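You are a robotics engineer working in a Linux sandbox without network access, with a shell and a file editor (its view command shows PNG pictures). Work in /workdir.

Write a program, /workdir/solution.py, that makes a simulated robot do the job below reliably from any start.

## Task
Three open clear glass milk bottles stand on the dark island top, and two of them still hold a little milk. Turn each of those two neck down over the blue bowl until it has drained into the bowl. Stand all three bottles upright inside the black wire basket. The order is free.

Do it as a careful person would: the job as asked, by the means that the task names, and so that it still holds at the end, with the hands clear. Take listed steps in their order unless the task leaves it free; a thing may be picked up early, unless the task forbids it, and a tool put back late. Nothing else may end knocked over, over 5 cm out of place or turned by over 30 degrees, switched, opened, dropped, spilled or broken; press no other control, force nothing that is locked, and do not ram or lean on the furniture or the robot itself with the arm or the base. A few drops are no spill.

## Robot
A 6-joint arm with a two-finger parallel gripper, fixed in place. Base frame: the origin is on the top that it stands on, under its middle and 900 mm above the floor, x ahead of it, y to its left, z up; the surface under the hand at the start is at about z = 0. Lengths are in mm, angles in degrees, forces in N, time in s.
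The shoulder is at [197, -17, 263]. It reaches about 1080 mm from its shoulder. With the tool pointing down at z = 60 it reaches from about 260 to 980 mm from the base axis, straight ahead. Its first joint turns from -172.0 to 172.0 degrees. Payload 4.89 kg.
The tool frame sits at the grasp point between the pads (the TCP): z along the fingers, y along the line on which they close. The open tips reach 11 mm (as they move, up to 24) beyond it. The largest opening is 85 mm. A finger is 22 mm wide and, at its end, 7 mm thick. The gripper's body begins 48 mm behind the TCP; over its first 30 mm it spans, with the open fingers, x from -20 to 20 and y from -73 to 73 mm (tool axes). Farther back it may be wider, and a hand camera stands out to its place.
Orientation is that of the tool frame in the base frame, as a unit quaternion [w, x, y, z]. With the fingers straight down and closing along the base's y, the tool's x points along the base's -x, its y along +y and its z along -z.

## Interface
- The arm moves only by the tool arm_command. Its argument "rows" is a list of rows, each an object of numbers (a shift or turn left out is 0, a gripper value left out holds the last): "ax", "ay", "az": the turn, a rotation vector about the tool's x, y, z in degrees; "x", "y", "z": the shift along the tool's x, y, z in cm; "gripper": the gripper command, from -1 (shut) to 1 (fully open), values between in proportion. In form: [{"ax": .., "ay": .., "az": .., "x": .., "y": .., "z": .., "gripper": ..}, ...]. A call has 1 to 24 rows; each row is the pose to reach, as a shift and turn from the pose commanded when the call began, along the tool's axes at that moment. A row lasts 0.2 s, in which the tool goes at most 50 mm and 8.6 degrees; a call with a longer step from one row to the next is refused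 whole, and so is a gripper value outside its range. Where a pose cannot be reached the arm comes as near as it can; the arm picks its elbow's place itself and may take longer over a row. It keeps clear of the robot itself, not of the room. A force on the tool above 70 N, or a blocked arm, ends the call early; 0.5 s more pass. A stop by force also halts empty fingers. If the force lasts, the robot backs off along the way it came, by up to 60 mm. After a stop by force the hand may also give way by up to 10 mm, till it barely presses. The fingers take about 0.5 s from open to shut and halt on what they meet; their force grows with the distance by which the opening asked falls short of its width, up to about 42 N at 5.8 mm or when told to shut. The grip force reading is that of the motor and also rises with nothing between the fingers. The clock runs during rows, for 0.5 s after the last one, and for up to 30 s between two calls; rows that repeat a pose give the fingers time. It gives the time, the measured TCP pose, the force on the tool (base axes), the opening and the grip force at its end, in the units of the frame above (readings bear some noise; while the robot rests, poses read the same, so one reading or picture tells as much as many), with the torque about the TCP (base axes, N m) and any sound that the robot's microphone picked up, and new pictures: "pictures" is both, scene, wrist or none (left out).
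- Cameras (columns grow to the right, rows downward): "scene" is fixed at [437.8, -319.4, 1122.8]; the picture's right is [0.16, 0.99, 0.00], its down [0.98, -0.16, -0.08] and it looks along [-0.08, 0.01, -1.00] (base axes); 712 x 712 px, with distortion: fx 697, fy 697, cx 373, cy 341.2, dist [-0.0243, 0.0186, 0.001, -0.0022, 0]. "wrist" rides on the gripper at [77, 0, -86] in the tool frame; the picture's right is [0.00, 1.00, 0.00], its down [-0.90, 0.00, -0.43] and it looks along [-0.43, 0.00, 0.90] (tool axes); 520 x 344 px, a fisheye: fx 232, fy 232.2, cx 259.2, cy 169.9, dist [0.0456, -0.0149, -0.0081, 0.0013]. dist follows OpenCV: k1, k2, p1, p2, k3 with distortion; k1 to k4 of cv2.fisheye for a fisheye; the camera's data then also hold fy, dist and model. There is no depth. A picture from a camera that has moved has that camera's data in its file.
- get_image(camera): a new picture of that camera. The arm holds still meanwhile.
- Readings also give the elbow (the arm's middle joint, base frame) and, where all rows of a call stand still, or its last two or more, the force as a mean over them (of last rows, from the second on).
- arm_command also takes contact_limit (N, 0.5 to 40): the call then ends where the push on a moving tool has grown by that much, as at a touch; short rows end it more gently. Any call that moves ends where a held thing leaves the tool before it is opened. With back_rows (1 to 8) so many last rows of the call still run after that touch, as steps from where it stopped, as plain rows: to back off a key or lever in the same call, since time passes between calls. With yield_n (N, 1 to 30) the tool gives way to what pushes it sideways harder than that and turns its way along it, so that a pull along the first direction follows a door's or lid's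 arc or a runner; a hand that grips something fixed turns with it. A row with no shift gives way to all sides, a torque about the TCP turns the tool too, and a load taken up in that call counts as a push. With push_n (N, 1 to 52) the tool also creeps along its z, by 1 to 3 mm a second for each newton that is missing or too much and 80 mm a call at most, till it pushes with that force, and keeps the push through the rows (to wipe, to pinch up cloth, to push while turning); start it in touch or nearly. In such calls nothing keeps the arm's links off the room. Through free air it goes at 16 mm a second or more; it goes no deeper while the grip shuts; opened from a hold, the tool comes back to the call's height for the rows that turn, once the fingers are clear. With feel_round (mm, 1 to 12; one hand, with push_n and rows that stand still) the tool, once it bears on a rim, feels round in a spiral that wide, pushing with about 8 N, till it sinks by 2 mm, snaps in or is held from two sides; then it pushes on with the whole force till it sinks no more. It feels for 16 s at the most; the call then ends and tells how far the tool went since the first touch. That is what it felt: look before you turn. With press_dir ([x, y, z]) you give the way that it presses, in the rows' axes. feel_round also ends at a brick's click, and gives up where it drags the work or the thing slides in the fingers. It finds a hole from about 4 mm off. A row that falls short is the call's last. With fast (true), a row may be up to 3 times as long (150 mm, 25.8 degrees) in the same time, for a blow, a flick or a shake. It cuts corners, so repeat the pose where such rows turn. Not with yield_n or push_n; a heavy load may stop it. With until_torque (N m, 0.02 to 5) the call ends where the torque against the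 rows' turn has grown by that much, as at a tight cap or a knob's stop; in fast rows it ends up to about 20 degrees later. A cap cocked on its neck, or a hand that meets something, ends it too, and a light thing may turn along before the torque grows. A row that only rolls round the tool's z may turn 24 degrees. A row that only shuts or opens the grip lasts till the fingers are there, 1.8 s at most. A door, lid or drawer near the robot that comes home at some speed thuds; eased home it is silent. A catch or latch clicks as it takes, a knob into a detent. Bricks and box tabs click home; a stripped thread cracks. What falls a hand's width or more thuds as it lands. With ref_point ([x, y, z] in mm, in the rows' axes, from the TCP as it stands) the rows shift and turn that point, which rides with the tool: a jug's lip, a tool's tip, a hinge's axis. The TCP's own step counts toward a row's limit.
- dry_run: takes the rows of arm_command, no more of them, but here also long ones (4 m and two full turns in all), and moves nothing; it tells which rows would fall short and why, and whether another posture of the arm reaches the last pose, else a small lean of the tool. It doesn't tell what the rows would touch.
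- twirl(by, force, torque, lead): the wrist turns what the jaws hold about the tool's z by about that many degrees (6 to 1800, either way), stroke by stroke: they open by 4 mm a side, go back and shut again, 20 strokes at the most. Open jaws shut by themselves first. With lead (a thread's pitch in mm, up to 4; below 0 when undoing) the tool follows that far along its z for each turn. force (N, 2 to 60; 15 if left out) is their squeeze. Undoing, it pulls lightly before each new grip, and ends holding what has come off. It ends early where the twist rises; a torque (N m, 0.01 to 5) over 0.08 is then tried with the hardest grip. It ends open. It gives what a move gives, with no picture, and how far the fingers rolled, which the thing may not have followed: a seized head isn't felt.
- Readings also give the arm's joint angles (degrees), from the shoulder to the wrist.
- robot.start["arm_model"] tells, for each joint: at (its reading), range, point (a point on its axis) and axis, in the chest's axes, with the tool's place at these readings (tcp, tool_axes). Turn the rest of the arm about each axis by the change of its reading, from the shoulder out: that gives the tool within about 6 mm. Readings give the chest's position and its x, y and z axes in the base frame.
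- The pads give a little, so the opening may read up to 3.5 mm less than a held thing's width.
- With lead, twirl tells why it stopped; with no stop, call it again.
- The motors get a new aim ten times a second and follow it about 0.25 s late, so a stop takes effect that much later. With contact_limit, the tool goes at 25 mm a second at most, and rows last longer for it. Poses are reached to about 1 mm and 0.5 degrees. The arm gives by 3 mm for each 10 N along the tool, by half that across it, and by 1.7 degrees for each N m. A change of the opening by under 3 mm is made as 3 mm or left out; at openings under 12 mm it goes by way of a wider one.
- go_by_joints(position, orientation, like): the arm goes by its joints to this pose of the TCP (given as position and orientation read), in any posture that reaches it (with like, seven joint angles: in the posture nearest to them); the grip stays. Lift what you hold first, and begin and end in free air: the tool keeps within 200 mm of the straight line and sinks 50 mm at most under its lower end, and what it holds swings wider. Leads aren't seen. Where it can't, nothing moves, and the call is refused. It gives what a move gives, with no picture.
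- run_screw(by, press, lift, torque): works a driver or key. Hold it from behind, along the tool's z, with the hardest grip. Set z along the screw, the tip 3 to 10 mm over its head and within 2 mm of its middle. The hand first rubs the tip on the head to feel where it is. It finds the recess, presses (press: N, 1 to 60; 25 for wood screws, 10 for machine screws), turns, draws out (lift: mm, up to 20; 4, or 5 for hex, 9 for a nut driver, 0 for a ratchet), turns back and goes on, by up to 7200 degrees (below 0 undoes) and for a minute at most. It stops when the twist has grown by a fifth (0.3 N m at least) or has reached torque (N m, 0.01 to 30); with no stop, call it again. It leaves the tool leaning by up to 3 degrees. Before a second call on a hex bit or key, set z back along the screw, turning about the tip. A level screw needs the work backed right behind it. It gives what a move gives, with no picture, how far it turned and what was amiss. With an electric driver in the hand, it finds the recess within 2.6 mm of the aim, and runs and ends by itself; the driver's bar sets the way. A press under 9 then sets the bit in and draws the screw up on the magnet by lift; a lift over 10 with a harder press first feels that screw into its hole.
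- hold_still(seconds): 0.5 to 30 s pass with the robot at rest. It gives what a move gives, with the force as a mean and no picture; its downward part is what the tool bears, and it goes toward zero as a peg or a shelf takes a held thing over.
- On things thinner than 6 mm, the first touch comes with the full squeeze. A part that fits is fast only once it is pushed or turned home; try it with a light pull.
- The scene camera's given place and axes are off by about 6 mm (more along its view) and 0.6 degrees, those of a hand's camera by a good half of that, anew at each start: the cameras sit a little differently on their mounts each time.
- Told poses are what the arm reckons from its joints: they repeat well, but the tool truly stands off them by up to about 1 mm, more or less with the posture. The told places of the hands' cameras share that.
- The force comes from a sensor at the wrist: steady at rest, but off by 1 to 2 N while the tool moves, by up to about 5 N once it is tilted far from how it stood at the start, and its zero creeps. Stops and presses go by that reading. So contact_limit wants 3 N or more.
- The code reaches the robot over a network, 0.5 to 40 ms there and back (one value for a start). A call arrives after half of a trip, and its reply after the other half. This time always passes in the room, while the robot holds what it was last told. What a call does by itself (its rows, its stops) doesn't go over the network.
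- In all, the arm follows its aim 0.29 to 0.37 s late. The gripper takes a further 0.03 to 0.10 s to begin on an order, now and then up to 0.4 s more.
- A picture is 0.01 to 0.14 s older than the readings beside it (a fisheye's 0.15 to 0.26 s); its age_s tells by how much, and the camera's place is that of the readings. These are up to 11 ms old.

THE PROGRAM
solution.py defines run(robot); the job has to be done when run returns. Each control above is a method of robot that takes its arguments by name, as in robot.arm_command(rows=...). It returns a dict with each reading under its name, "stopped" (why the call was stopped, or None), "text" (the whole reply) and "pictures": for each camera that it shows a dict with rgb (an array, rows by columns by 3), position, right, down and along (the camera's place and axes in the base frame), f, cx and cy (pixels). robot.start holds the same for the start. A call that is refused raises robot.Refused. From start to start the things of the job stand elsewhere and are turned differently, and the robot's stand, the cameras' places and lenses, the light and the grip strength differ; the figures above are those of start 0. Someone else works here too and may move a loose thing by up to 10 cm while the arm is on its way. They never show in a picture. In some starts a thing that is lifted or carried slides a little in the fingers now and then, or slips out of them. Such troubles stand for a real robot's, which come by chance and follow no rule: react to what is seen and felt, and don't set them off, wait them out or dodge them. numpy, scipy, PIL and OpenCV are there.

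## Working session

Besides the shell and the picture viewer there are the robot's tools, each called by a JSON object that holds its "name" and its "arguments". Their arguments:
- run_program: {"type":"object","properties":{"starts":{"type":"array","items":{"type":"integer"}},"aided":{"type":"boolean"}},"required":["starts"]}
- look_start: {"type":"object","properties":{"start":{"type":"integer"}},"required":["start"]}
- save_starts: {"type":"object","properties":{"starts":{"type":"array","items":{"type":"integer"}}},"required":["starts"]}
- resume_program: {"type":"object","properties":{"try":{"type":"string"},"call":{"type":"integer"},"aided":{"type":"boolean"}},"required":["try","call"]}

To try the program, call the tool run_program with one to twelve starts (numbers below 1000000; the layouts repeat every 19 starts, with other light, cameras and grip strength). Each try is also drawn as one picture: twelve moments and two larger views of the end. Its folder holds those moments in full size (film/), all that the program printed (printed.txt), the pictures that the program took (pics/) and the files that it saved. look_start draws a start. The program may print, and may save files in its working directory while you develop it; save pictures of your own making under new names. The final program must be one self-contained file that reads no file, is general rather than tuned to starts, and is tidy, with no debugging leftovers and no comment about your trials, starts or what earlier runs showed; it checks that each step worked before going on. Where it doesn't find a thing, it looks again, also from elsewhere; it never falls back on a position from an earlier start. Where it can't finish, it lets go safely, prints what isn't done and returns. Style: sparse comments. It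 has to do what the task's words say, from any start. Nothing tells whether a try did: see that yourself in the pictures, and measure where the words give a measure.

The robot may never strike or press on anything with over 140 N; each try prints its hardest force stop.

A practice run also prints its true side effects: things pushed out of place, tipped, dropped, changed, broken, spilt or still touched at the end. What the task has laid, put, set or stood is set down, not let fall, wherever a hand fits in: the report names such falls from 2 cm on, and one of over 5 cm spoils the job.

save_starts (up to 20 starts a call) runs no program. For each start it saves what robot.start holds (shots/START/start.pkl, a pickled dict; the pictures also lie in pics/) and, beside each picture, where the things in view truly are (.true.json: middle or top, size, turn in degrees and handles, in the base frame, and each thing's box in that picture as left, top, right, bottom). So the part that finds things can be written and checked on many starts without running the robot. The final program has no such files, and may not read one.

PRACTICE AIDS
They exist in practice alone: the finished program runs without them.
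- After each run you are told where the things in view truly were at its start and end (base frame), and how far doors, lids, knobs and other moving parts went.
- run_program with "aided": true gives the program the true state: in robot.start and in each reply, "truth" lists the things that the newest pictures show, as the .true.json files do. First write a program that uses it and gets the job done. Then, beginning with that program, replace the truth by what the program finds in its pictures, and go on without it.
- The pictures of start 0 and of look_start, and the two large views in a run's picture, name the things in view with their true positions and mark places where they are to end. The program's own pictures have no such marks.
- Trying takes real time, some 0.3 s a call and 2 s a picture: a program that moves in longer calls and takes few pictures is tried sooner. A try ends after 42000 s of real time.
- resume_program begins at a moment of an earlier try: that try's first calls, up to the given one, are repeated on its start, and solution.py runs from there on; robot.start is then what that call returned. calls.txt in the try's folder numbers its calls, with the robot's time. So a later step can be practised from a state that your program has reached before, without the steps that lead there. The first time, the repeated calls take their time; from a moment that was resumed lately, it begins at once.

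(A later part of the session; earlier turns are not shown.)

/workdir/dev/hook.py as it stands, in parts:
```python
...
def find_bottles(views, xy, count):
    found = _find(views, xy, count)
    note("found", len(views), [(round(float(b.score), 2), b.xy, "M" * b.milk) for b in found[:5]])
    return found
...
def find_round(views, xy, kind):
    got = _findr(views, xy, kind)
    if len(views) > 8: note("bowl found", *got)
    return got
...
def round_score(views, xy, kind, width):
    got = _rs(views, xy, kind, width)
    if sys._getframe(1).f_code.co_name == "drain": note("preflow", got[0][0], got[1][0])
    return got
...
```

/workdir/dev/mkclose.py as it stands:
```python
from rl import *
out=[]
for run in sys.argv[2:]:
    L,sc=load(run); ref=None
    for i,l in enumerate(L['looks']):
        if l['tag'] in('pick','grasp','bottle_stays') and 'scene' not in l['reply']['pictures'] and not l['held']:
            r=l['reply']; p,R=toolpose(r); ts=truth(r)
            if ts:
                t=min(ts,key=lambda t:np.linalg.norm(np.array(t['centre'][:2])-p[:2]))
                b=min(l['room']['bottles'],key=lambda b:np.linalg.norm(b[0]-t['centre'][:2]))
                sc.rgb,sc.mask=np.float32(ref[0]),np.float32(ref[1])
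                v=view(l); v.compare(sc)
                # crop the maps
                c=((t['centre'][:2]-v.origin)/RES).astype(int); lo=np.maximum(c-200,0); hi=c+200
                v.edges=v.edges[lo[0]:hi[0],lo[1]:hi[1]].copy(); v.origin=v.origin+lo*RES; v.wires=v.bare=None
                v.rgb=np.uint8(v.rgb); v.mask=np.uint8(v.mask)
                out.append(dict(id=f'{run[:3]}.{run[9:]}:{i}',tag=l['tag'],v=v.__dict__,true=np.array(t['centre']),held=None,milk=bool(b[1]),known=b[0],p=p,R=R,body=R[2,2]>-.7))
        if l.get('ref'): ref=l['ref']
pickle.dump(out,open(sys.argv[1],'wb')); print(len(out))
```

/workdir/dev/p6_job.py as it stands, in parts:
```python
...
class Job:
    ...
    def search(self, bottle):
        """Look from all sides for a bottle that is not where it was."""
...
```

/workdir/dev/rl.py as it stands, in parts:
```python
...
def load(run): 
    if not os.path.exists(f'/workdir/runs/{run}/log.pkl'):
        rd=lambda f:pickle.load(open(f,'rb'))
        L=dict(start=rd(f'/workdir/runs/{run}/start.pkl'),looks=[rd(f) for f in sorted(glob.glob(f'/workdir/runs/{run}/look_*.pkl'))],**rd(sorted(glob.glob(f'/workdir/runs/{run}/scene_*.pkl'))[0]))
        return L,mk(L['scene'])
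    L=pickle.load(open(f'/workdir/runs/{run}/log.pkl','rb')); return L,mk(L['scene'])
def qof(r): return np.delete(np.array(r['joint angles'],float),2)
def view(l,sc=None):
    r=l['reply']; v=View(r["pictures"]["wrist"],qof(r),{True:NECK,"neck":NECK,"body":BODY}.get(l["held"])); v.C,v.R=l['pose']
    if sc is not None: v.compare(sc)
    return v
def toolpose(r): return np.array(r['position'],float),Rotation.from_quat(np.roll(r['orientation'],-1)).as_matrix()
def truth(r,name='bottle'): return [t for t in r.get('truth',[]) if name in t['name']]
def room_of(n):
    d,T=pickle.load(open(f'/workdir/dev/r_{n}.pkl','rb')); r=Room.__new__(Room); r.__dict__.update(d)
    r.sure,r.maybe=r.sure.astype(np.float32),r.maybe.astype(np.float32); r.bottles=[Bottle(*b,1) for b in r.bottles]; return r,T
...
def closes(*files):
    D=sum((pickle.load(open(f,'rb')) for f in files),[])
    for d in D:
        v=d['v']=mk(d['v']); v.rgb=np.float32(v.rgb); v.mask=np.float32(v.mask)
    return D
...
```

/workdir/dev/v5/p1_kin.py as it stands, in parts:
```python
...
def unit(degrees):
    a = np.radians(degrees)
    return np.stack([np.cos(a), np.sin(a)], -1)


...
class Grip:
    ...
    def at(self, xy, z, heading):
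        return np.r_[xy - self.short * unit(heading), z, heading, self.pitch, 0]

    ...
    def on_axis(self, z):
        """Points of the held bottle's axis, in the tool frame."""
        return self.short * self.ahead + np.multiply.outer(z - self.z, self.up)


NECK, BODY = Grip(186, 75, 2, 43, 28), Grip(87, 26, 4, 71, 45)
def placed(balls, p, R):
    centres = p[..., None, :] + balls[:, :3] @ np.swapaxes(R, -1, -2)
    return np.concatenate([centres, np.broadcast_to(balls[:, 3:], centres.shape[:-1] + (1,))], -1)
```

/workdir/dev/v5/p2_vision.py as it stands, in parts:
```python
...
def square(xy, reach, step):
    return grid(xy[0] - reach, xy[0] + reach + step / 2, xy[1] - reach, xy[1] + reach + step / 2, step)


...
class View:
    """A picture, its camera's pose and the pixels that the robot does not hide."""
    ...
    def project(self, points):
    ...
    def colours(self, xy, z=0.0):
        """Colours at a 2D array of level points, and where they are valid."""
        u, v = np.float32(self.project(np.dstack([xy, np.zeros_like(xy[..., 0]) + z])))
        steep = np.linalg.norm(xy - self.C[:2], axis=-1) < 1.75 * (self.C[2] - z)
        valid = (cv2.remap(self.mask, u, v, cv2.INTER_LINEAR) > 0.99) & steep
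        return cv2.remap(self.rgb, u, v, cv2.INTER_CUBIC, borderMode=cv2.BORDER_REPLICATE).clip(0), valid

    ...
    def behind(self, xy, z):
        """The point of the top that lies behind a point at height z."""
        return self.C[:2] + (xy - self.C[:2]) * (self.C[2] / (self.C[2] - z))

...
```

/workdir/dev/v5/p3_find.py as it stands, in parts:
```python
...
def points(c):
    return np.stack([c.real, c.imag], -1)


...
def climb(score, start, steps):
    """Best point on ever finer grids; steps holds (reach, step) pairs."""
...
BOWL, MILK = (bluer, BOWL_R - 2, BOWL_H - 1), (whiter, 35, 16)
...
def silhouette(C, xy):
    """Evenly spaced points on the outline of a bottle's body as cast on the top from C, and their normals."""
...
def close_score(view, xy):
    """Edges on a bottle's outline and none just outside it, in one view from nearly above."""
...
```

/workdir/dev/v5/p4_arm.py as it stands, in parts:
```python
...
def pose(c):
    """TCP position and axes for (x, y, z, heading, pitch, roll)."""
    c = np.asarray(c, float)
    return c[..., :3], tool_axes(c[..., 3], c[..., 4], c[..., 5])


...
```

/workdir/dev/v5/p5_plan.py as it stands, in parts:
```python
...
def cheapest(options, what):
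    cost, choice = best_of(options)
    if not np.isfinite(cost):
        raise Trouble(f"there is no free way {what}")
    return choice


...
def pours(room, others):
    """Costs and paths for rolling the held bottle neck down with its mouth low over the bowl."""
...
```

```bash
cd /workdir/dev; cat lib.py; time python mkclose.py close3.pkl $(cd ../runs; ls -d 018_* 019_*)
```

```text
import glob,os,pickle,time,sys
exec(''.join(open(f).read() for f in sorted(glob.glob('/workdir/dev/p[0-9]_*.py'))))
def mk(d):
    v=View.__new__(View); v.__dict__.update(d); return v
def cache(n,compare=True):
    s,W,T=pickle.load(open(f'/workdir/dev/c_{n}.pkl','rb')); s=mk(s); W=[(g,mk(v)) for g,v in W]
    if compare:
        for g,v in W: v.compare(s)
    return s,W,T
117
real	0m40.272s
user	0m48.264s
sys	0m2.719s
```

```bash
cd /workdir/dev; cat > t50.py <<'E'
from rl import *
D=closes('close2.pkl','close3.pkl')
rows=[]
for d in D:
    if d['milk']: continue
    v=d['v']; t=d['true'][:2]
    if np.linalg.norm(v.C[:2]-t)>130 or abs(d['true'][2]-95)>8: continue
    a,sa=climb(lambda c:close_score(v,c),t,[(4.5,1.5),(1,.5)])
    g=square(t,36,1.5).reshape(-1,2); s=close_score(v,g); far=np.linalg.norm(g-t,axis=1)>10
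    b,sb=climb(lambda c:close_score(v,c),g[far][s[far].argmax()],[(1,.5)])
    rows.append((sa,sb,d['id'],a-t,b-t,np.linalg.norm(v.C[:2]-t),v.C[2]))
for r in sorted(rows,key=lambda r:r[0]-r[1]): print('%.2f %.2f'%r[:2],r[2],r[3],r[4],'%.0f %.0f'%r[5:])
E
python t50.py | head -50; python t50.py | wc -l
```

```text
0.34 0.45 019.9:65 [ 2. -1.] [25.5 30. ] 93 337
0.31 0.41 019.16:15 [-0.5 -2.5] [26.5 33.5] 95 340
0.38 0.37 019.9:66 [ 2.5 -4. ] [33. 34.] 91 337
0.41 0.39 015.2:16 [-0.5  1. ] [-5. 11.] 99 346
0.24 0.22 016.0:15 [ 1.5 -1.5] [ 3.  15.5] 48 284
0.37 0.33 016.9:22 [1. 2.] [23.5 29. ] 91 337
0.40 0.35 018.1:64 [1. 0.] [-9.5  6.5] 96 343
0.38 0.31 019.14:69 [2.  0.5] [-36.5  11. ] 92 333
0.39 0.31 018.1:59 [-3.   1.5] [-9.  7.] 92 343
0.40 0.33 019.5:12 [ 1.5 -1. ] [-2.5 14.5] 94 336
0.42 0.30 015.5:16 [ 1.5 -1. ] [-3. 15.] 94 337
0.48 0.34 019.2:12 [0.  0.5] [-5. 11.] 99 346
0.42 0.28 019.1:92 [-3.   1.5] [-15.5  -3.5] 94 343
0.41 0.26 016.3:13 [-0.5  1. ] [-10.   6.] 52 291
0.42 0.27 016.5:12 [ 2.  -1.5] [-2.5 14.5] 93 337
0.37 0.21 016.0:13 [ 1.  -0.5] [ 3.  15.5] 49 284
0.44 0.28 015.6:42 [ 2.5 -1. ] [ 8.  -5.5] 87 334
0.45 0.27 015.4:16 [ 1.  -0.5] [-2.  11.5] 96 339
0.51 0.33 015.6:16 [ 2.5 -1.5] [-22.5   4.5] 90 333
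0.57 0.39 015.4:40 [ 1.5 -0.5] [ 6.5 -7.5] 96 338
0.34 0.16 016.9:23 [ 0.5 -1. ] [ -5.5 -29. ] 47 288
0.45 0.26 019.14:89 [ 1.5 -0.5] [-36.5  10.5] 90 333
0.33 0.13 016.3:23 [2. 4.] [-7.5 10. ] 54 291
0.38 0.17 016.5:13 [0. 1.] [-8.   7.5] 50 286
0.52 0.32 015.8:33 [-1.  1.] [ 9.5 -2. ] 86 342
0.38 0.17 016.9:13 [ 1. -2.] [ 5. -8.] 46 288
0.46 0.25 018.51:12 [ 0.5 -2. ] [-14.5   3. ] 93 340
0.40 0.19 016.0:25 [ 1.  -2.5] [-12.   9.] 98 334
0.55 0.34 018.7:12 [ 1. -1.] [-7. 14.] 94 346
0.48 0.26 019.9:18 [ 2. -3.] [-8.   6.5] 102 338
0.57 0.35 015.6:18 [0.5 0. ] [-22.    4.5] 90 334
0.45 0.22 018.0:30 [0. 0.] [-10.5   7.5] 92 333
0.39 0.16 018.6:44 [ 2.  -1.5] [-11.    7.5] 89 334
0.60 0.37 018.8:29 [1. 0.] [ 9.5 -3. ] 94 342
0.53 0.29 016.11:13 [ 1.  -0.5] [-6.5  8. ] 51 289
0.39 0.15 016.0:29 [ 0.5 -2. ] [-2.5 11.5] 93 334
0.56 0.32 016.7:12 [ 0.5 -0.5] [-7.  13.5] 94 342
0.45 0.20 019.9:85 [ 1. -2.] [-14.5  21. ] 88 337
0.39 0.14 019.14:49 [ 2.5 -0.5] [-27.  18.] 90 332
0.50 0.25 016.0:39 [ 0.5 -1. ] [-9.  6.] 91 333
0.49 0.23 016.1:12 [1.  1.5] [-13.    6.5] 95 341
0.53 0.26 016.0:12 [ 1. -1.] [-10.    2.5] 95 332
0.58 0.31 018.6:28 [ 2.5 -2. ] [-7.5  7.5] 91 334
0.52 0.25 018.0:12 [ 1. -1.] [-10.    2.5] 95 333
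0.47 0.20 019.2:34 [-1.5  0. ] [ 5. -8.] 88 347
0.55 0.28 016.0:14 [ 0.5 -0.5] [-9.5  2. ] 93 334
0.48 0.20 016.1:35 [0.5 0. ] [-8.5  4. ] 48 294
0.58 0.30 018.56:38 [-0.5  0.5] [-12.   5.] 90 343
0.60 0.31 016.10:12 [0. 1.] [-12.   3.] 91 344
0.58 0.29 019.14:110 [-0.5  1. ] [-9.5  2.5] 89 331
142
```

```bash
cd /workdir/dev; cat > t51.py <<'E'
from rl import *
D={d['id']:d for d in closes('close2.pkl','close3.pkl')}
ims=[]
for k in sys.argv[1:]:
    d=D[k]; v=d['v']; t=d['true'][:2]
    g=square(t,36,1.5).reshape(-1,2); s=close_score(v,g); far=np.linalg.norm(g-t,axis=1)>10
    b=g[far][s[far].argmax()]
    c=v.behind(t,60); xy=np.float32(square(c,150,1))
    rgb,valid=v.colours(xy); rgb=np.uint8(np.clip((rgb/255)**.6*255,0,255))
    e=v.at(v.edges,xy); m=np.uint8(np.clip(np.hypot(e[...,0],e[...,1])*255,0,255)); m=np.dstack([m]*3); m[e[...,2]<=0]=(0,0,90)
    for p,col in((t,(0,255,0)),(b,(255,0,0))):
        for q in points(silhouette(v.C,p[None])[0])[0][::3]:
            i,j=np.int32(q-xy[0,0]); 
            if 0<=i<300 and 0<=j<300: m[i,j]=col
    ims.append(np.vstack([cv2.resize(a,None,fx=1.6,fy=1.6,interpolation=cv2.INTER_NEAREST) for a in(rgb,m)]))
cv2.imwrite('a.png',np.hstack(ims)[...,::-1])
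E
python t51.py 019.9:65 019.16:15 015.2:16 019.14:69
```

```text
(no output)
```

View /workdir/dev/a.png

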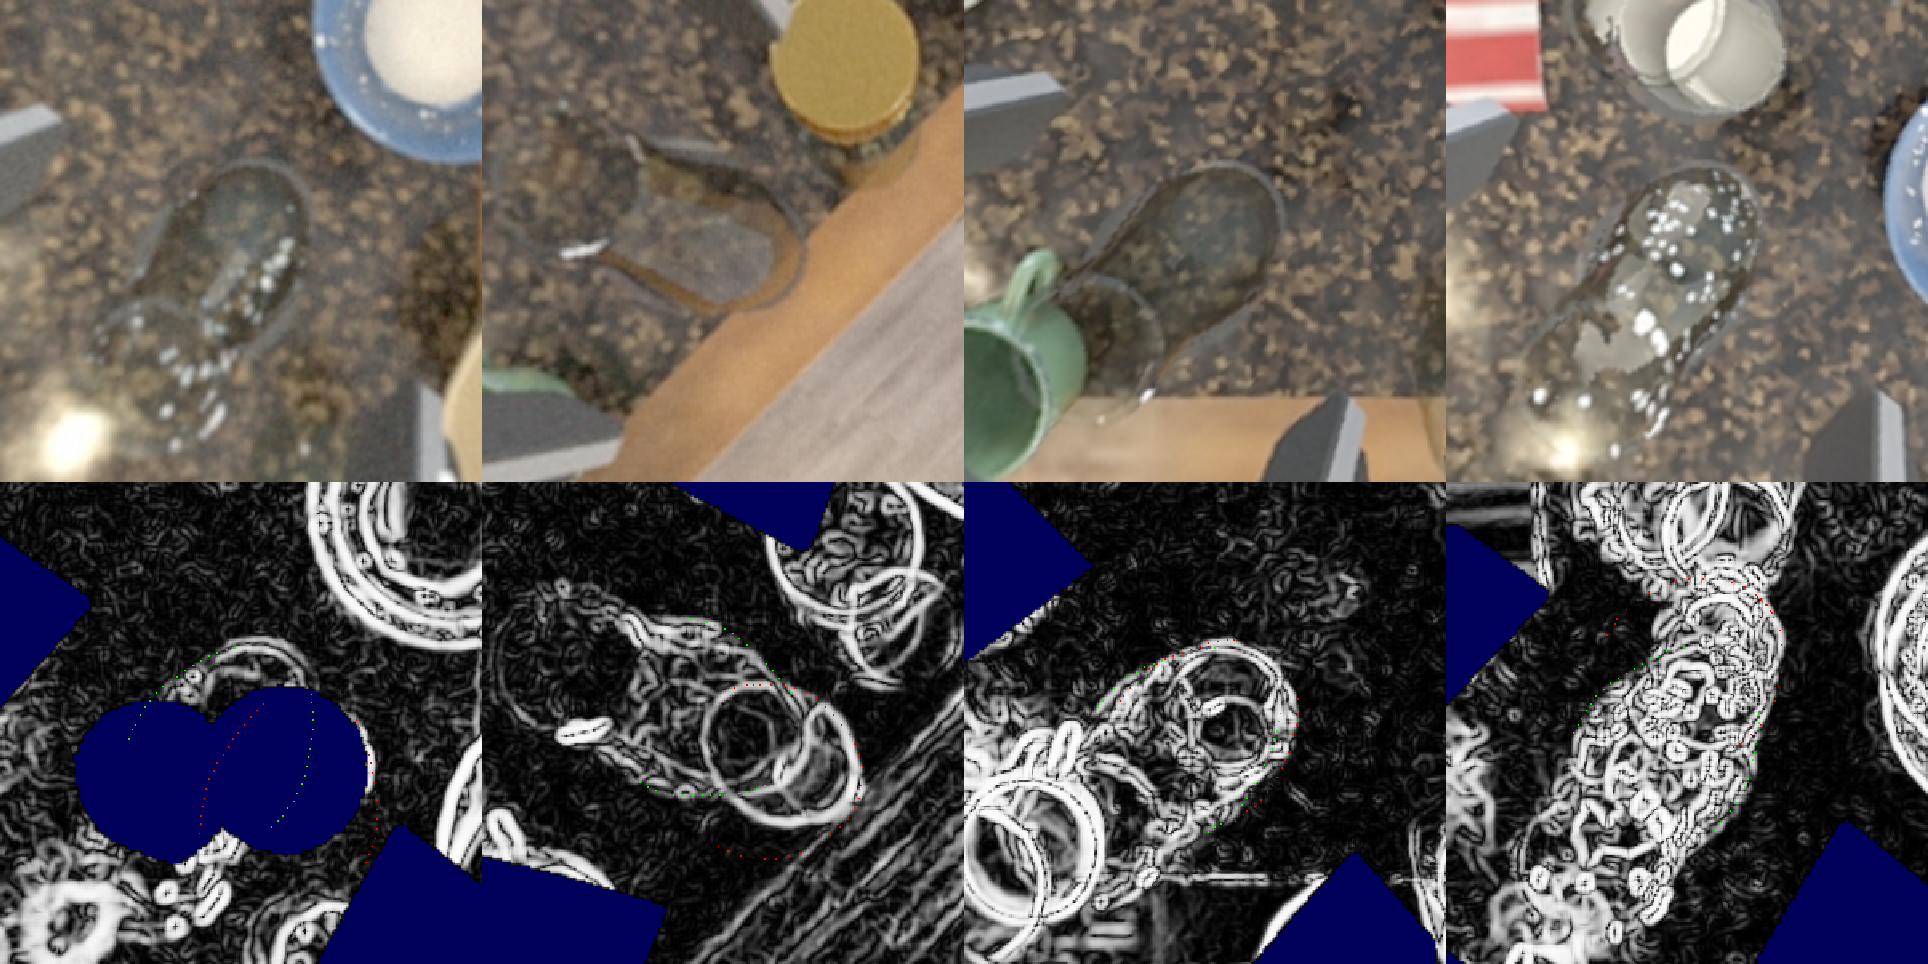

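```bash
cd /workdir/runs; grep -H -E "moved|search|SLIPPED|TROUBLE" 016_*/notes.txt 017_*/notes.txt 018_*/notes.txt | cut -c1-200; echo; grep -H -A1 "> search" 019_*/notes.txt | grep -v '^--' | cut -c1-260
```

```text
016_start0/notes.txt:25 293 > search [ 378. -184.] False
016_start1/notes.txt:21 249 TROUBLE pick there is no free way for the arm
017_start53/notes.txt:22 263 > search [348.5 -70.5] False
017_start53/notes.txt:25 281 TROUBLE search a bottle is not where it was
017_start53/notes.txt:25 281 TROUBLE pick a bottle is not where it was
017_start53/notes.txt:38 373 > search [349.  -68.5] False
018_start0/notes.txt:29 288 SLIPPED [ 386.7 -193.2  243.8] clock: 288.3 position: [386.7, -193.2, 243.8] orientation: [-0.114, 0.487, 0.864, 0.064] ft_force: [-0.1, 0.3, -0.6] moment: [-0.01, 0.01, 0.

019_start12/notes.txt:12 98 > search [533.96 -33.82] False
019_start12/notes.txt-15 118 found 3 [(0.13, array([539.96, -88.32]), ''), (0.06, array([648.96,  93.68]), ''), (0.05, array([405.96,  78.68]), '')]
019_start14/notes.txt:29 270 > search [483.51 -81.35] False
019_start14/notes.txt-32 289 found 3 [(0.12, array([ 417.51, -110.35]), ''), (0.09, array([ 559.51, -200.85]), ''), (0.08, array([389.51, -20.35]), '')]
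019_start16/notes.txt:16 138 > search [729.5 269.5] False
019_start16/notes.txt-19 159 found 3 [(0.14, array([703. , 235.5]), ''), (0.09, array([708. , 142.5]), ''), (0.09, array([830.5, 184. ]), '')]
019_start16/notes.txt:61 578 > search [667.84 -70.31] False
019_start16/notes.txt-64 599 found 3 [(0.17, array([708.84, -58.81]), ''), (0.12, array([790.84,  14.19]), ''), (0.08, array([ 742.84, -121.31]), ''), (0.07, array([679.84,   5.69]), '')]
019_start9/notes.txt:18 160 > search [ 577.91 -207.56] False
019_start9/notes.txt-21 180 found 3 [(0.18, array([ 635.91, -161.56]), ''), (0.08, array([ 598.41, -251.06]), ''), (0.06, array([ 507.91, -157.06]), ''), (0.05, array([ 697.41, -318.56]), '')]
019_start9/notes.txt:67 600 > search [527. -27.] False
019_start9/notes.txt-70 621 found 3 [(0.11, array([509.5, -42. ]), ''), (0.09, array([490. ,  89.5]), ''), (0.08, array([ 449.5, -133. ]), ''), (0.06, array([405. ,  86.5]), 'M')]
019_start9/notes.txt:93 800 > search [ 424.34 -236.77] True
019_start9/notes.txt-96 818 found 3 [(0.29, array([ 419.34, -322.77]), 'M'), (0.07, array([ 514.84, -298.27]), ''), (0.06, array([ 445.34, -221.77]), '')]
```

```bash
cd /workdir/runs; ls 016_start3 | head -20; cat 016_start3/notes.txt | cut -c1-200 | head -40; ls 016_start3/*.txt 016_start3/*.json 2>/dev/null
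```

```text
calls.txt
film
film.png
look_000.pkl
look_001.pkl
look_002.pkl
look_003.pkl
look_004.pkl
look_005.pkl
look_006.pkl
look_007.pkl
look_008.pkl
look_009.pkl
look_010.pkl
look_011.pkl
look_012.pkl
look_013.pkl
look_014.pkl
look_015.pkl
look_016.pkl
-1 0 > survey
11 72 bowl found [381.  -21.5] 0.675
11 72 basket found [ 325.5 -610.    -1.5] 0.157
11 72 found 12 [(0.34, array([ 407., -308.]), 'M'), (0.34, array([ 657., -136.]), ''), (0.33, array([ 346. , -217.5]), 'M'), (0.14, array([230.5,  40. ]), 'M'), (0.12, array([ 592.5, -406.5]), '')]
11 72 > pick [ 657. -136.] False N
12 92 hover shift [1.5 0. ] 0.842 False ('err', array([1.5, 0. ]), 0)
13 98 grasp shift [-0.5  1. ] 0.415 False ('err', array([-0.5,  1. ]), 0)
13 106 hangs True 5.3 40.7 40.7 21.3 [0.3, 0.6, -3.2]
14 111 > stand_in_basket
15 118 basket [ 0.   0.  -1.5] 0.124 [ 0.5 -0.5 -1.5] 0.125 [  -0.5    0.  -178.5]
16 127 basket [0.  0.  1.5] 0.139 [ 0.5 -0.5  1. ] 0.141 [  -0.5    0.  -178.5]
16 138 touch set_down 4.8 40.7 [-0.9, 0.0, -1.9] stopped in row 13: the force on the tool changed by as much as was asked; the commanded pose now lies on the row's line, as far along as the tool got
16 143 > pick [ 407. -308.] True B
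17 157 hover shift [ 0.5 -4.5] 0.552 True ('err', array([ 1.5, -3.5]), 0)
18 168 grasp shift [0.5 0. ] 0.512 True ('err', array([1.5, 1. ]), 0)
18 175 hangs True 4.4 70.9 70.9 21.9 [-2.9, -0.2, -2.7]
19 181 > drain
20 227 > set_aside
21 246 touch set_down 0.9 70.9 [-3.0, -0.8, -2.1] stopped in row 12: the force on the tool changed by as much as was asked; the commanded pose now lies on the row's line, as far along as the tool got
21 252 > pick [ 407. -308.] False N
22 258 hover shift [-0.5  3.5] 0.775 False ('err', array([-0.5,  2.5]), 0)
23 264 grasp shift [-0.5  0. ] 0.309 False ('err', array([-1. ,  2.5]), 0)
23 272 hangs True 4.2 40.7 40.7 21.5 [-0.3, 0.1, -3.0]
24 277 > stand_in_basket
25 282 basket [-1.5  0.   3. ] 0.103 [-3.   0.   4.5] 0.113 [  -0.5    0.  -178.5]
26 291 basket [ 0.   0.  -1.5] 0.149 [-1.   0.   4.5] 0.141 [  -0.5    0.  -178.5]
26 302 touch set_down 4.7 40.7 [-0.6, -0.3, -2.0] stopped in row 13: the force on the tool changed by as much as was asked; the commanded pose now lies on the row's line, as far along as the tool got
26 307 > pick [ 346.  -217.5] True B
27 317 hover shift [-0.5  1. ] 0.597 True ('err', array([-0.5,  1.5]), 0)
28 328 grasp shift [0.5 0.5] 0.84 True ('err', array([0.5, 1. ]), 0)
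28 336 hangs True 4.7 69.5 69.5 21.6 [-2.4, -0.7, -2.8]
29 342 > drain
30 387 > set_aside
31 406 touch set_down 0.3 69.5 [-2.2, -0.7, -1.9] stopped in row 12: the force on the tool changed by as much as was asked; the commanded pose now lies on the row's line, as far along as the tool got
31 412 > pick [ 346.  -217.5] False N
32 418 hover shift [-0.5  2.5] 0.594 False ('err', array([0.5, 2. ]), 0)
33 424 grasp shift [0.5 0.5] 0.627 False ('err', array([1. , 2.5]), 0)
33 431 hangs True 4.5 41.8 41.0 21.9 [-0.4, 0.2, -3.0]
34 436 > stand_in_basket
35 441 basket [ 0.   0.  -1.5] 0.099 [-0.5 -0.5 -1. ] 0.103 [  -0.5    0.  -178.5]
016_start3/calls.txt
016_start3/notes.txt
016_start3/printed.txt
```

```bash
cd /workdir/dev; cat > t52.py <<'E'
from rl import *
import re
for run in ['016_start0','017_start53','019_start12','019_start14','019_start16','019_start9']:
    L,sc=load(run); looks=L['looks']
    for line in open(f'../runs/{run}/notes.txt'):
        if '> search' not in line: continue
        i=int(line.split()[0]); xy=np.array([float(x) for x in re.search(r'\[(.*)\]',line)[1].split()])
        ref=[l['ref'] for l in looks[:i+1] if l.get('ref')][-1]; sc.rgb,sc.mask=np.float32(ref[0]),np.float32(ref[1])
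        V=[view(l,sc) for l in looks[i:i+4]]
        ts=[t for l in looks[i:i+4] for t in truth(l['reply'])]
        t=min((np.array(t['centre'][:2]) for t in ts),key=lambda c:np.linalg.norm(c-xy),default=None)
        others=[b[0] for b in looks[i]['room']['bottles'] if np.linalg.norm(b[0]-xy)>1]
        print(run,i,[l['tag'] for l in looks[i:i+4]],t)
        for W in (V[1:],V):
            F=[b for b in find_bottles(W,square(xy,128,4),8) if all(np.linalg.norm(b.xy-o)>60 for o in others)]
            print('    ',len(W),[(round(float(b.score),3),b.xy,'M'*b.milk) for b in F[:3]])
E
time python t52.py
```

```text
016_start0 25 ['bottle_stays', 'search', 'search', 'search'] [ 381. -188.]
     3 [(0.135, array([ 382.5, -186.5]), ''), (0.094, array([ 455. , -187.5]), ''), (0.074, array([288. , -73.5]), '')]
     4 [(0.128, array([ 381.5, -187. ]), ''), (0.076, array([ 454., -184.]), ''), (0.066, array([289.5, -70.5]), '')]
017_start53 22 ['bottle_stays', 'search', 'search', 'search'] None
     3 [(0.108, array([347.5, -72. ]), ''), (0.1, array([ 442.5, -105. ]), ''), (0.099, array([237.5,  49. ]), 'M')]
     4 [(0.124, array([349.5, -71. ]), ''), (0.104, array([ 442.5, -105. ]), ''), (0.079, array([289.5,  32.5]), '')]
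017_start53 38 ['bottle_stays', 'search', 'search', 'search'] None
     3 [(0.149, array([348. , -72.5]), ''), (0.112, array([238.5,  49. ]), 'M'), (0.096, array([231.5, -64.5]), '')]
     4 [(0.15, array([349.5, -71. ]), ''), (0.095, array([ 442.5, -104. ]), ''), (0.09, array([233. , -64.5]), '')]
019_start12 12 ['bottle_stays', 'search', 'search', 'search'] [540. -88.]
     3 [(0.132, array([540. , -88.3]), ''), (0.056, array([649. ,  93.7]), ''), (0.055, array([406. ,  78.7]), '')]
     4 [(0.156, array([540. , -88.3]), ''), (0.059, array([602.5, -17.8]), ''), (0.03, array([410. ,  39.2]), '')]
019_start14 29 ['bottle_stays', 'search', 'search', 'search'] [ 417. -112.]
     3 [(0.124, array([ 417.5, -110.3]), ''), (0.091, array([ 559.5, -200.8]), ''), (0.078, array([389.5, -20.3]), '')]
     4 [(0.138, array([ 417.5, -110.8]), ''), (0.076, array([ 559. , -200.8]), ''), (0.072, array([389.5, -20.3]), '')]
019_start16 16 ['bottle_stays', 'search', 'search', 'search'] [703. 236.]
     3 [(0.148, array([703., 235.]), ''), (0.091, array([708.5, 143.5]), ''), (0.089, array([830.5, 184. ]), '')]
     4 [(0.149, array([703., 235.]), ''), (0.098, array([708.5, 146. ]), ''), (0.07, array([778. , 161.5]), '')]
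019_start16 61 ['bottle_stays', 'search', 'search', 'search'] [709. -58.]
     3 [(0.165, array([708.8, -58.8]), ''), (0.117, array([790.8,  14.2]), ''), (0.079, array([ 742.8, -121.3]), '')]
     4 [(0.172, array([709.3, -58.8]), ''), (0.115, array([790.8,  14.2]), ''), (0.082, array([781.8, -55.3]), '')]
019_start9 18 ['bottle_stays', 'search', 'search', 'search'] [ 635. -161.]
     3 [(0.181, array([ 635.9, -161.6]), ''), (0.078, array([ 598.4, -251.1]), ''), (0.057, array([ 507.9, -157.1]), '')]
     4 [(0.185, array([ 635.4, -162.6]), ''), (0.084, array([ 581.9, -321.1]), ''), (0.075, array([ 552.4, -252.6]), '')]
019_start9 67 ['between_fingers', 'search', 'search', 'search'] [510. -39.]
     3 [(0.106, array([509.5, -42. ]), ''), (0.086, array([490. ,  89.5]), ''), (0.076, array([ 450., -133.]), '')]
     4 [(0.107, array([510., -41.]), ''), (0.09, array([431.,  97.]), ''), (0.089, array([622., -60.]), '')]
019_start9 93 ['bottle_stays', 'search', 'search', 'search'] [ 420. -322.]
     3 [(0.291, array([ 419.3, -322.8]), 'M'), (0.07, array([ 514.8, -298.3]), ''), (0.065, array([ 445.3, -221.8]), '')]
     4 [(0.307, array([ 419.3, -323.3]), 'M'), (0.067, array([ 514.8, -298.3]), '')]
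real	0m16.517s
user	0m20.922s
sys	0m0.695s
```

```bash
cd /workdir/dev; cat > t53.py <<'E'
from rl import *
ims=[]
for run,ids in [('019_start5',(26,27)),('019_start12',(49,50)),('019_start16',(54,55)),('019_start4',None)]:
    L,sc=load(run); looks=L['looks']
    if ids is None: ids=[i for i,l in enumerate(looks) if l['tag']=='drain' or l['tag']=='_d'][:2]
    row=[]
    for i in ids:
        l=looks[i]; r=l['reply']; g=BODY
        w=view(l); s=View(r['pictures']['scene'],qof(r),g); s.C,s.R=sc.C,sc.R
        t=np.array([t['centre'][:2] for l2 in looks[:12] for t in truth(l2['reply'],'soup')][0]); b=l['room']['bowl']
        print(run,i,l['tag'],toolpose(r)[0],'belief',[(round_score([v],b[None],BOWL,6)) for v in(w,s)],'true',[(round_score([v],t[None],BOWL,6)) for v in(w,s)],find_round([w,s],square(b,120,8),BOWL),t)
        a=np.uint8(w.rgb*(0.5+0.5*w.mask[...,None])); u,v=s.project(np.r_[t,59]); u,v=int(u),int(v)
        c=np.uint8(np.pad(s.rgb*(0.5+0.5*s.mask[...,None]),((200,200),(200,200),(0,0))))[v+200-172:v+200+172,u+200-172:u+200+172]
        row+=[a,c]
    ims.append(np.hstack(row))
cv2.imwrite('a.png',np.vstack(ims)[...,::-1])
E
python t53.py
```

```text
019_start5 26 drain [422.1 -84.3 318.3] belief [(array([-0.]), array([0.6])), (array([0.]), array([0.]))] true [(array([0.1]), array([0.6])), (array([0.]), array([0.]))] (array([476.5,  12.4]), 0.3304248991466704) [381. -30.]
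019_start5 27 drain [ 378.  -177.6  112.7] belief [(array([0.]), array([0.3])), (array([0.1]), array([0.1]))] true [(array([0.4]), array([0.2])), (array([0.2]), array([0.1]))] (array([383. , -31.6]), 0.5319529942103794) [381. -30.]
019_start12 49 drain [404.7   1.3 318.2] belief [(array([-0.1]), array([0.6])), (array([0.]), array([0.]))] true [(array([0.1]), array([0.5])), (array([0.]), array([0.]))] (array([477.1, 115.6]), 0.0898401235279284) [390.  50.]
019_start12 50 drain [350.8 -85.8 112. ] belief [(array([0.]), array([0.3])), (array([0.]), array([0.2]))] true [(array([0.4]), array([0.3])), (array([0.4]), array([0.2]))] (array([393.1,  49.1]), 0.6160147695830374) [390.  50.]
019_start16 54 drain [438.1  78.1 319.9] belief [(array([0.]), array([0.6])), (array([0.]), array([0.]))] true [(array([0.2]), array([1.])), (array([0.6]), array([0.4]))] (array([401.9, 135.6]), 0.37438185421037085) [400. 136.]
019_start16 55 drain [531.3 124.3 111.9] belief [(array([-0.]), array([0.3])), (array([-0.]), array([0.5]))] true [(array([0.3]), array([0.2])), (array([0.7]), array([0.6]))] (array([401.9, 135.6]), 0.7013912882123675) [400. 136.]
019_start4 26 drain [ 429.6 -268.8  318.7] belief [(array([0.]), array([0.6])), (array([0.]), array([0.]))] true [(array([0.3]), array([1.])), (array([0.]), array([0.]))] (array([ 413.6, -193.2]), 0.33125743865966795) [ 416. -195.]
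019_start4 27 drain [ 324.  -269.   112.6] belief [(array([0.1]), array([0.3])), (array([0.]), array([0.2]))] true [(array([0.5]), array([0.2])), (array([0.7]), array([0.5]))] (array([ 415.6, -192.7]), 0.728628041792889) [ 416. -195.]
```

View /workdir/dev/a.png

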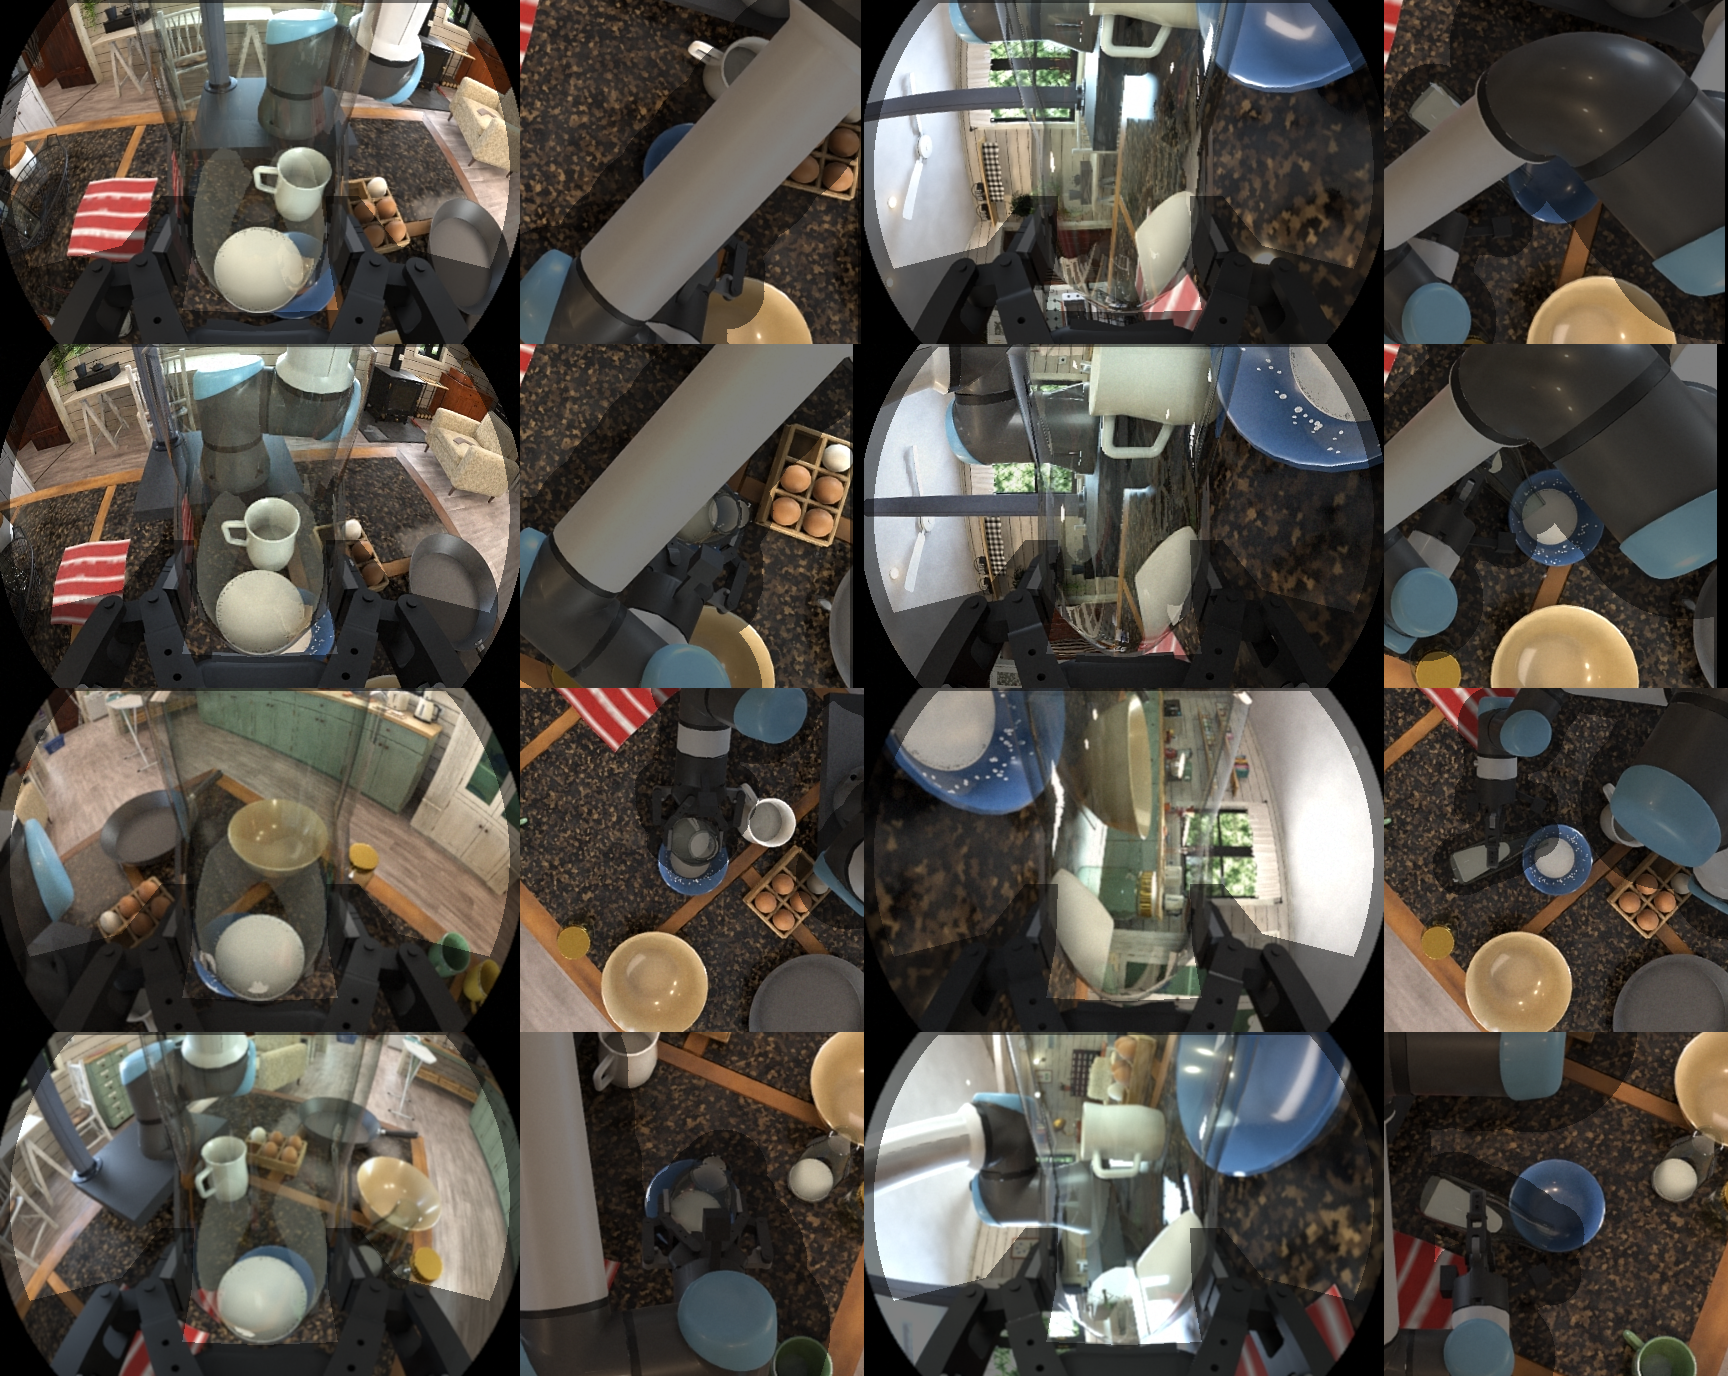

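```bash
cd /workdir/dev; cat > t54.py <<'E'
from rl import *
L,sc=load('019_start5'); l=L['looks'][26]; v=view(l); p0,R0=toolpose(l['reply'])
Ct,Rt=(v.C-p0)@R0,R0.T@v.R
ring=unit(np.arange(0,360,7.5)); S=[];Z=[]
for n in range(19,38):
    room,T=room_of(n); b=[b for b in room.bottles if b.milk][0]
    top,path=cheapest(pours(room,room.others(b)),''); seen=[];low=[]
    for k in range(0,17,2):
        p,R=pose(path[k]); v.C,v.R=p+R@Ct,R@Rt
        ok=np.ones(48,bool)
        for d in(-6,6):
            xy=room.bowl+(70+d)*ring; ok&=v.colours(xy[None],58)[1][0]
            d3=np.c_[xy,np.full(48,58)]-v.C; d3/=np.linalg.norm(d3,axis=1)[:,None]
            m=p+R@BODY.on_axis(12.)-v.C; ok&=np.linalg.norm(np.cross(d3,m),axis=1)>36
        seen.append(ok.mean()); B=placed(BODY.balls,p,R); low.append((B[:,2]-B[:,3]).min())
    S.append(seen);Z.append(low); print(n,np.round(np.array(seen)*100).astype(int),np.round(low).astype(int))
E
time python t54.py
```

```text
19 [19 12 29 65 58 46 62 46 38] [ 99  92  91  80  86  94 103 103  90]
20 [19  8 12 44 29 29 31 35 31] [99 92 87 80 55 45 55 61 52]
21 [19 12 31 62 46 40 48 40 35] [99 92 91 80 54 42 47 47 58]
22 [19 10 10 42 29 29 29 35 31] [99 92 87 80 55 45 55 61 52]
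23 [21 10 31 65 50 44 60 46 35] [99 92 91 80 61 68 77 87 58]
24 [23 10 21 48 58 52 62 48 38] [115 116 119 116 102  98  95  95  98]
25 [23 10 23 48 56 52 62 48 38] [109 110 113 116 114 102 103 103 110]
26 [21 10 29 65 46 40 48 42 35] [99 92 91 80 54 42 47 47 58]
27 [27 10 19 54 56 46 60 46 35] [117 118 119 100  90  86  79  79  82]
28 [21  8 12 40 31 29 31 33 31] [99 92 87 80 55 45 55 61 52]
29 [21 10 29 65 46 40 48 42 35] [99 92 91 80 54 42 47 47 58]
30 [19 10 27 65 48 42 46 42 33] [99 92 91 80 54 42 47 47 58]
31 [21 10 31 65 60 46 62 46 35] [99 92 91 80 74 82 91 87 58]
32 [19 10 23 52 38 35 33 35 33] [99 92 91 80 55 43 48 48 58]
33 [19 12 27 54 54 56 65 50 38] [ 99  99 101 106 112 118 119 119 118]
34 [25 10 19 35 56 60 67 52 38] [121 122 125 128 122 130 139 135 114]
35 [19  8 10 40 31 29 31 35 29] [99 92 87 80 55 45 55 61 52]
36 [19 10 19 52 38 35 33 35 35] [99 92 91 80 59 55 52 48 58]
37 [19 12 31 62 46 40 48 40 35] [99 92 91 80 54 42 47 51 58]
real	1m29.557s
user	1m28.120s
sys	0m0.257s
```

```bash
cd /workdir/runs; grep -h " found 1[0-9] " 01[5-9]_*/notes.txt | python3 -c "
import sys,re
M=[];E=[]
for l in sys.stdin:
    for s,m in re.findall(r'\(([\d.]+), array\(\[.*?\]\), \'(M?)\'\)',l): (M if m else E).append(float(s))
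import collections
print('milk',sorted(collections.Counter(M).items())); print('empty',sorted(collections.Counter(E).items()))"; cd ../dev; cat t31.py; cat stress.py
```

```text
milk [(0.11, 1), (0.12, 2), (0.14, 3), (0.15, 1), (0.17, 2), (0.24, 3), (0.26, 3), (0.27, 2), (0.29, 3), (0.3, 8), (0.31, 10), (0.32, 8), (0.33, 9), (0.34, 12), (0.35, 8), (0.36, 5), (0.37, 7), (0.38, 4), (0.39, 3), (0.42, 2)]
empty [(0.09, 4), (0.1, 20), (0.11, 29), (0.12, 24), (0.13, 9), (0.14, 10), (0.15, 9), (0.16, 6), (0.17, 2), (0.18, 4), (0.19, 4), (0.2, 5), (0.21, 4), (0.22, 3), (0.23, 4), (0.24, 7), (0.25, 3), (0.26, 4), (0.27, 2), (0.31, 3), (0.32, 1), (0.34, 1), (0.36, 1)]
from rl import *
import time
for name in sys.argv[1:]:
    s,V,B,bowl,bk=surveyed(name); t0=time.process_time()
    found=find_bottles(V,grid(*AREA,4),16); t1=time.process_time()
    err=lambda xy:np.linalg.norm(B[:,:2]-xy,axis=1).min() if len(B) else -1
    F,fs=find_basket(V); t2=time.process_time(); b,bs=find_round(V,grid(*AREA,10),BOWL)
    low, high = 0.7 * found[2].score, max(1.4 * found[3].score, 0.16)
    print(name,' '.join('%.2f/e%.0f%s'%(b.score,err(b.xy),'M'*b.milk) for b in found[:5]),'doubt',sum(low<b.score<high for b in found[:5]),'| basket %.3f'%fs,(F-bk[0]) if len(bk) else None,'| bowl %.2f'%bs,(b-bowl[0][:2]) if len(bowl) else None,'t %.0f %.0f'%(t1-t0,t2-t1),flush=True)
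"""planner stress test: whole state machine, kinematic robot, no vision; things displaced at random"""
from rl import *
import lib, io, contextlib
G=lib.__dict__
L,_=load('010_start0'); PIC=L['start']['pictures']; P0=toolpose(L['start']); del L
class Mock:
    class Refused(Exception): pass
    def __init__(s,room,T):
        s.room=room; s.b=[np.r_[b.xy,95.] for b in room.bottles]; s.hold=None; s.w=85; s.t=0; s.T=T; s.gap=99
        s.p,s.R=P0; s.start=s.reply(None); s.start['pictures']=PIC
    def reply(s,stopped):
        q=inverse(s.p,s.R); assert in_range(q) or s.t<3,q
        return {'position':s.p,'orientation':np.roll(Rotation.from_matrix(s.R).as_quat(),1),'joint angles':np.insert(q,2,0),'gripper_width':s.w,'stopped':stopped,'text':''}
    def arm_command(s,rows,pictures=None,contact_limit=None):
        assert 1<=len(rows)<=24; p0,R0=s.p,s.R; stopped=None
        for r in rows:
            p=p0+10*R0@[r['x'],r['y'],r['z']]; R=R0@Rotation.from_rotvec([r['ax'],r['ay'],r['az']],degrees=True).as_matrix()
            assert np.linalg.norm(p-s.p)<=50 and np.degrees(Rotation.from_matrix(s.R.T@R).magnitude())<=8.6
            s.p,s.R=p,R; s.t+=.2
            if r['gripper']>0: s.hold=None; s.w=85
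            elif s.hold is None:
                i=np.argmin([np.linalg.norm(b[:2]-p[:2]) for b in s.b]); s.hold=i,(s.b[i]-p)@R; s.w=43 if p[2]>150 else 71
            hand={85:OPEN_HAND,43:NECK.balls,71:BODY.balls}[s.w]
            s.gap=min(s.gap,true_gap(np.vstack([arm_balls(inverse(p,R))[19:],placed(hand,p,R)]),s.T))
            if s.hold:
                s.b[s.hold[0]]=b=p+R@s.hold[1]
                if contact_limit and b[2]<95+5*s.room.in_basket(b[:2]): stopped='touch'; break
        return s.reply(stopped)
def trial(n,seed):
    room,T=room_of(n); rng=np.random.default_rng(seed); what='-'
    if seed:
        k=rng.integers(4)
        for _ in range(200):
            d=rng.uniform(30,100)*unit(rng.uniform(0,360)); xy=(room.bowl if k==3 else room.bottles[k].xy)+d; r=75 if k==3 else 42
            o=[b.xy for i,b in enumerate(room.bottles) if i!=k]
            if true_gap(np.array([[*xy,20,r]]),T)>8 and min(np.linalg.norm(xy-q) for q in o)>r+45 and (k==3 or np.linalg.norm(xy-room.bowl)>r+80) and room.off_basket(xy)>r and room.distance(room.sure,np.array([[*xy,60,r]]))[0]>0:
                what=f'{k}{d}'
                if k==3: room.bowl=xy
                else: room.bottles[k].xy=xy
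                break
    m=Mock(room,T); log=[]
    def sv(self):
        self.room=room
        for r,a,h in (SURVEY[0],SURVEY[7],SURVEY[-1]): self.travel(camera_pose(AXIS[:2]+r*unit(a),450,a+h,64.5))
    J=G['Job']; J.survey=sv; J.look=lambda s,*a:[None]; J.watch=lambda s,v:None; J.bottle_stays=J.between_fingers=lambda s,b:True
    G['check_basket']=G['forget']=lambda *a:None; G['slide']=lambda *a:0; G['round_score']=lambda v,xy,k,w:(np.ones(1),np.ones(1)); J.verify=lambda s:s.look_at(room.basket[:2]) and None
    out=io.StringIO()
    with contextlib.redirect_stdout(out): G['run'](m)
    print(n,seed,what,'t %d gap %d'%(m.t,m.gap),'in',sum(room.in_basket(b[:2]) for b in m.b),list(dict.fromkeys(out.getvalue().splitlines())) or '',flush=True)
if __name__=='__main__':
    for seed in range(int(sys.argv[1]),int(sys.argv[2])):
        for n in (map(int,sys.argv[3:]) if sys.argv[3:] else range(19,38)): trial(n,seed and seed*100+n)
```

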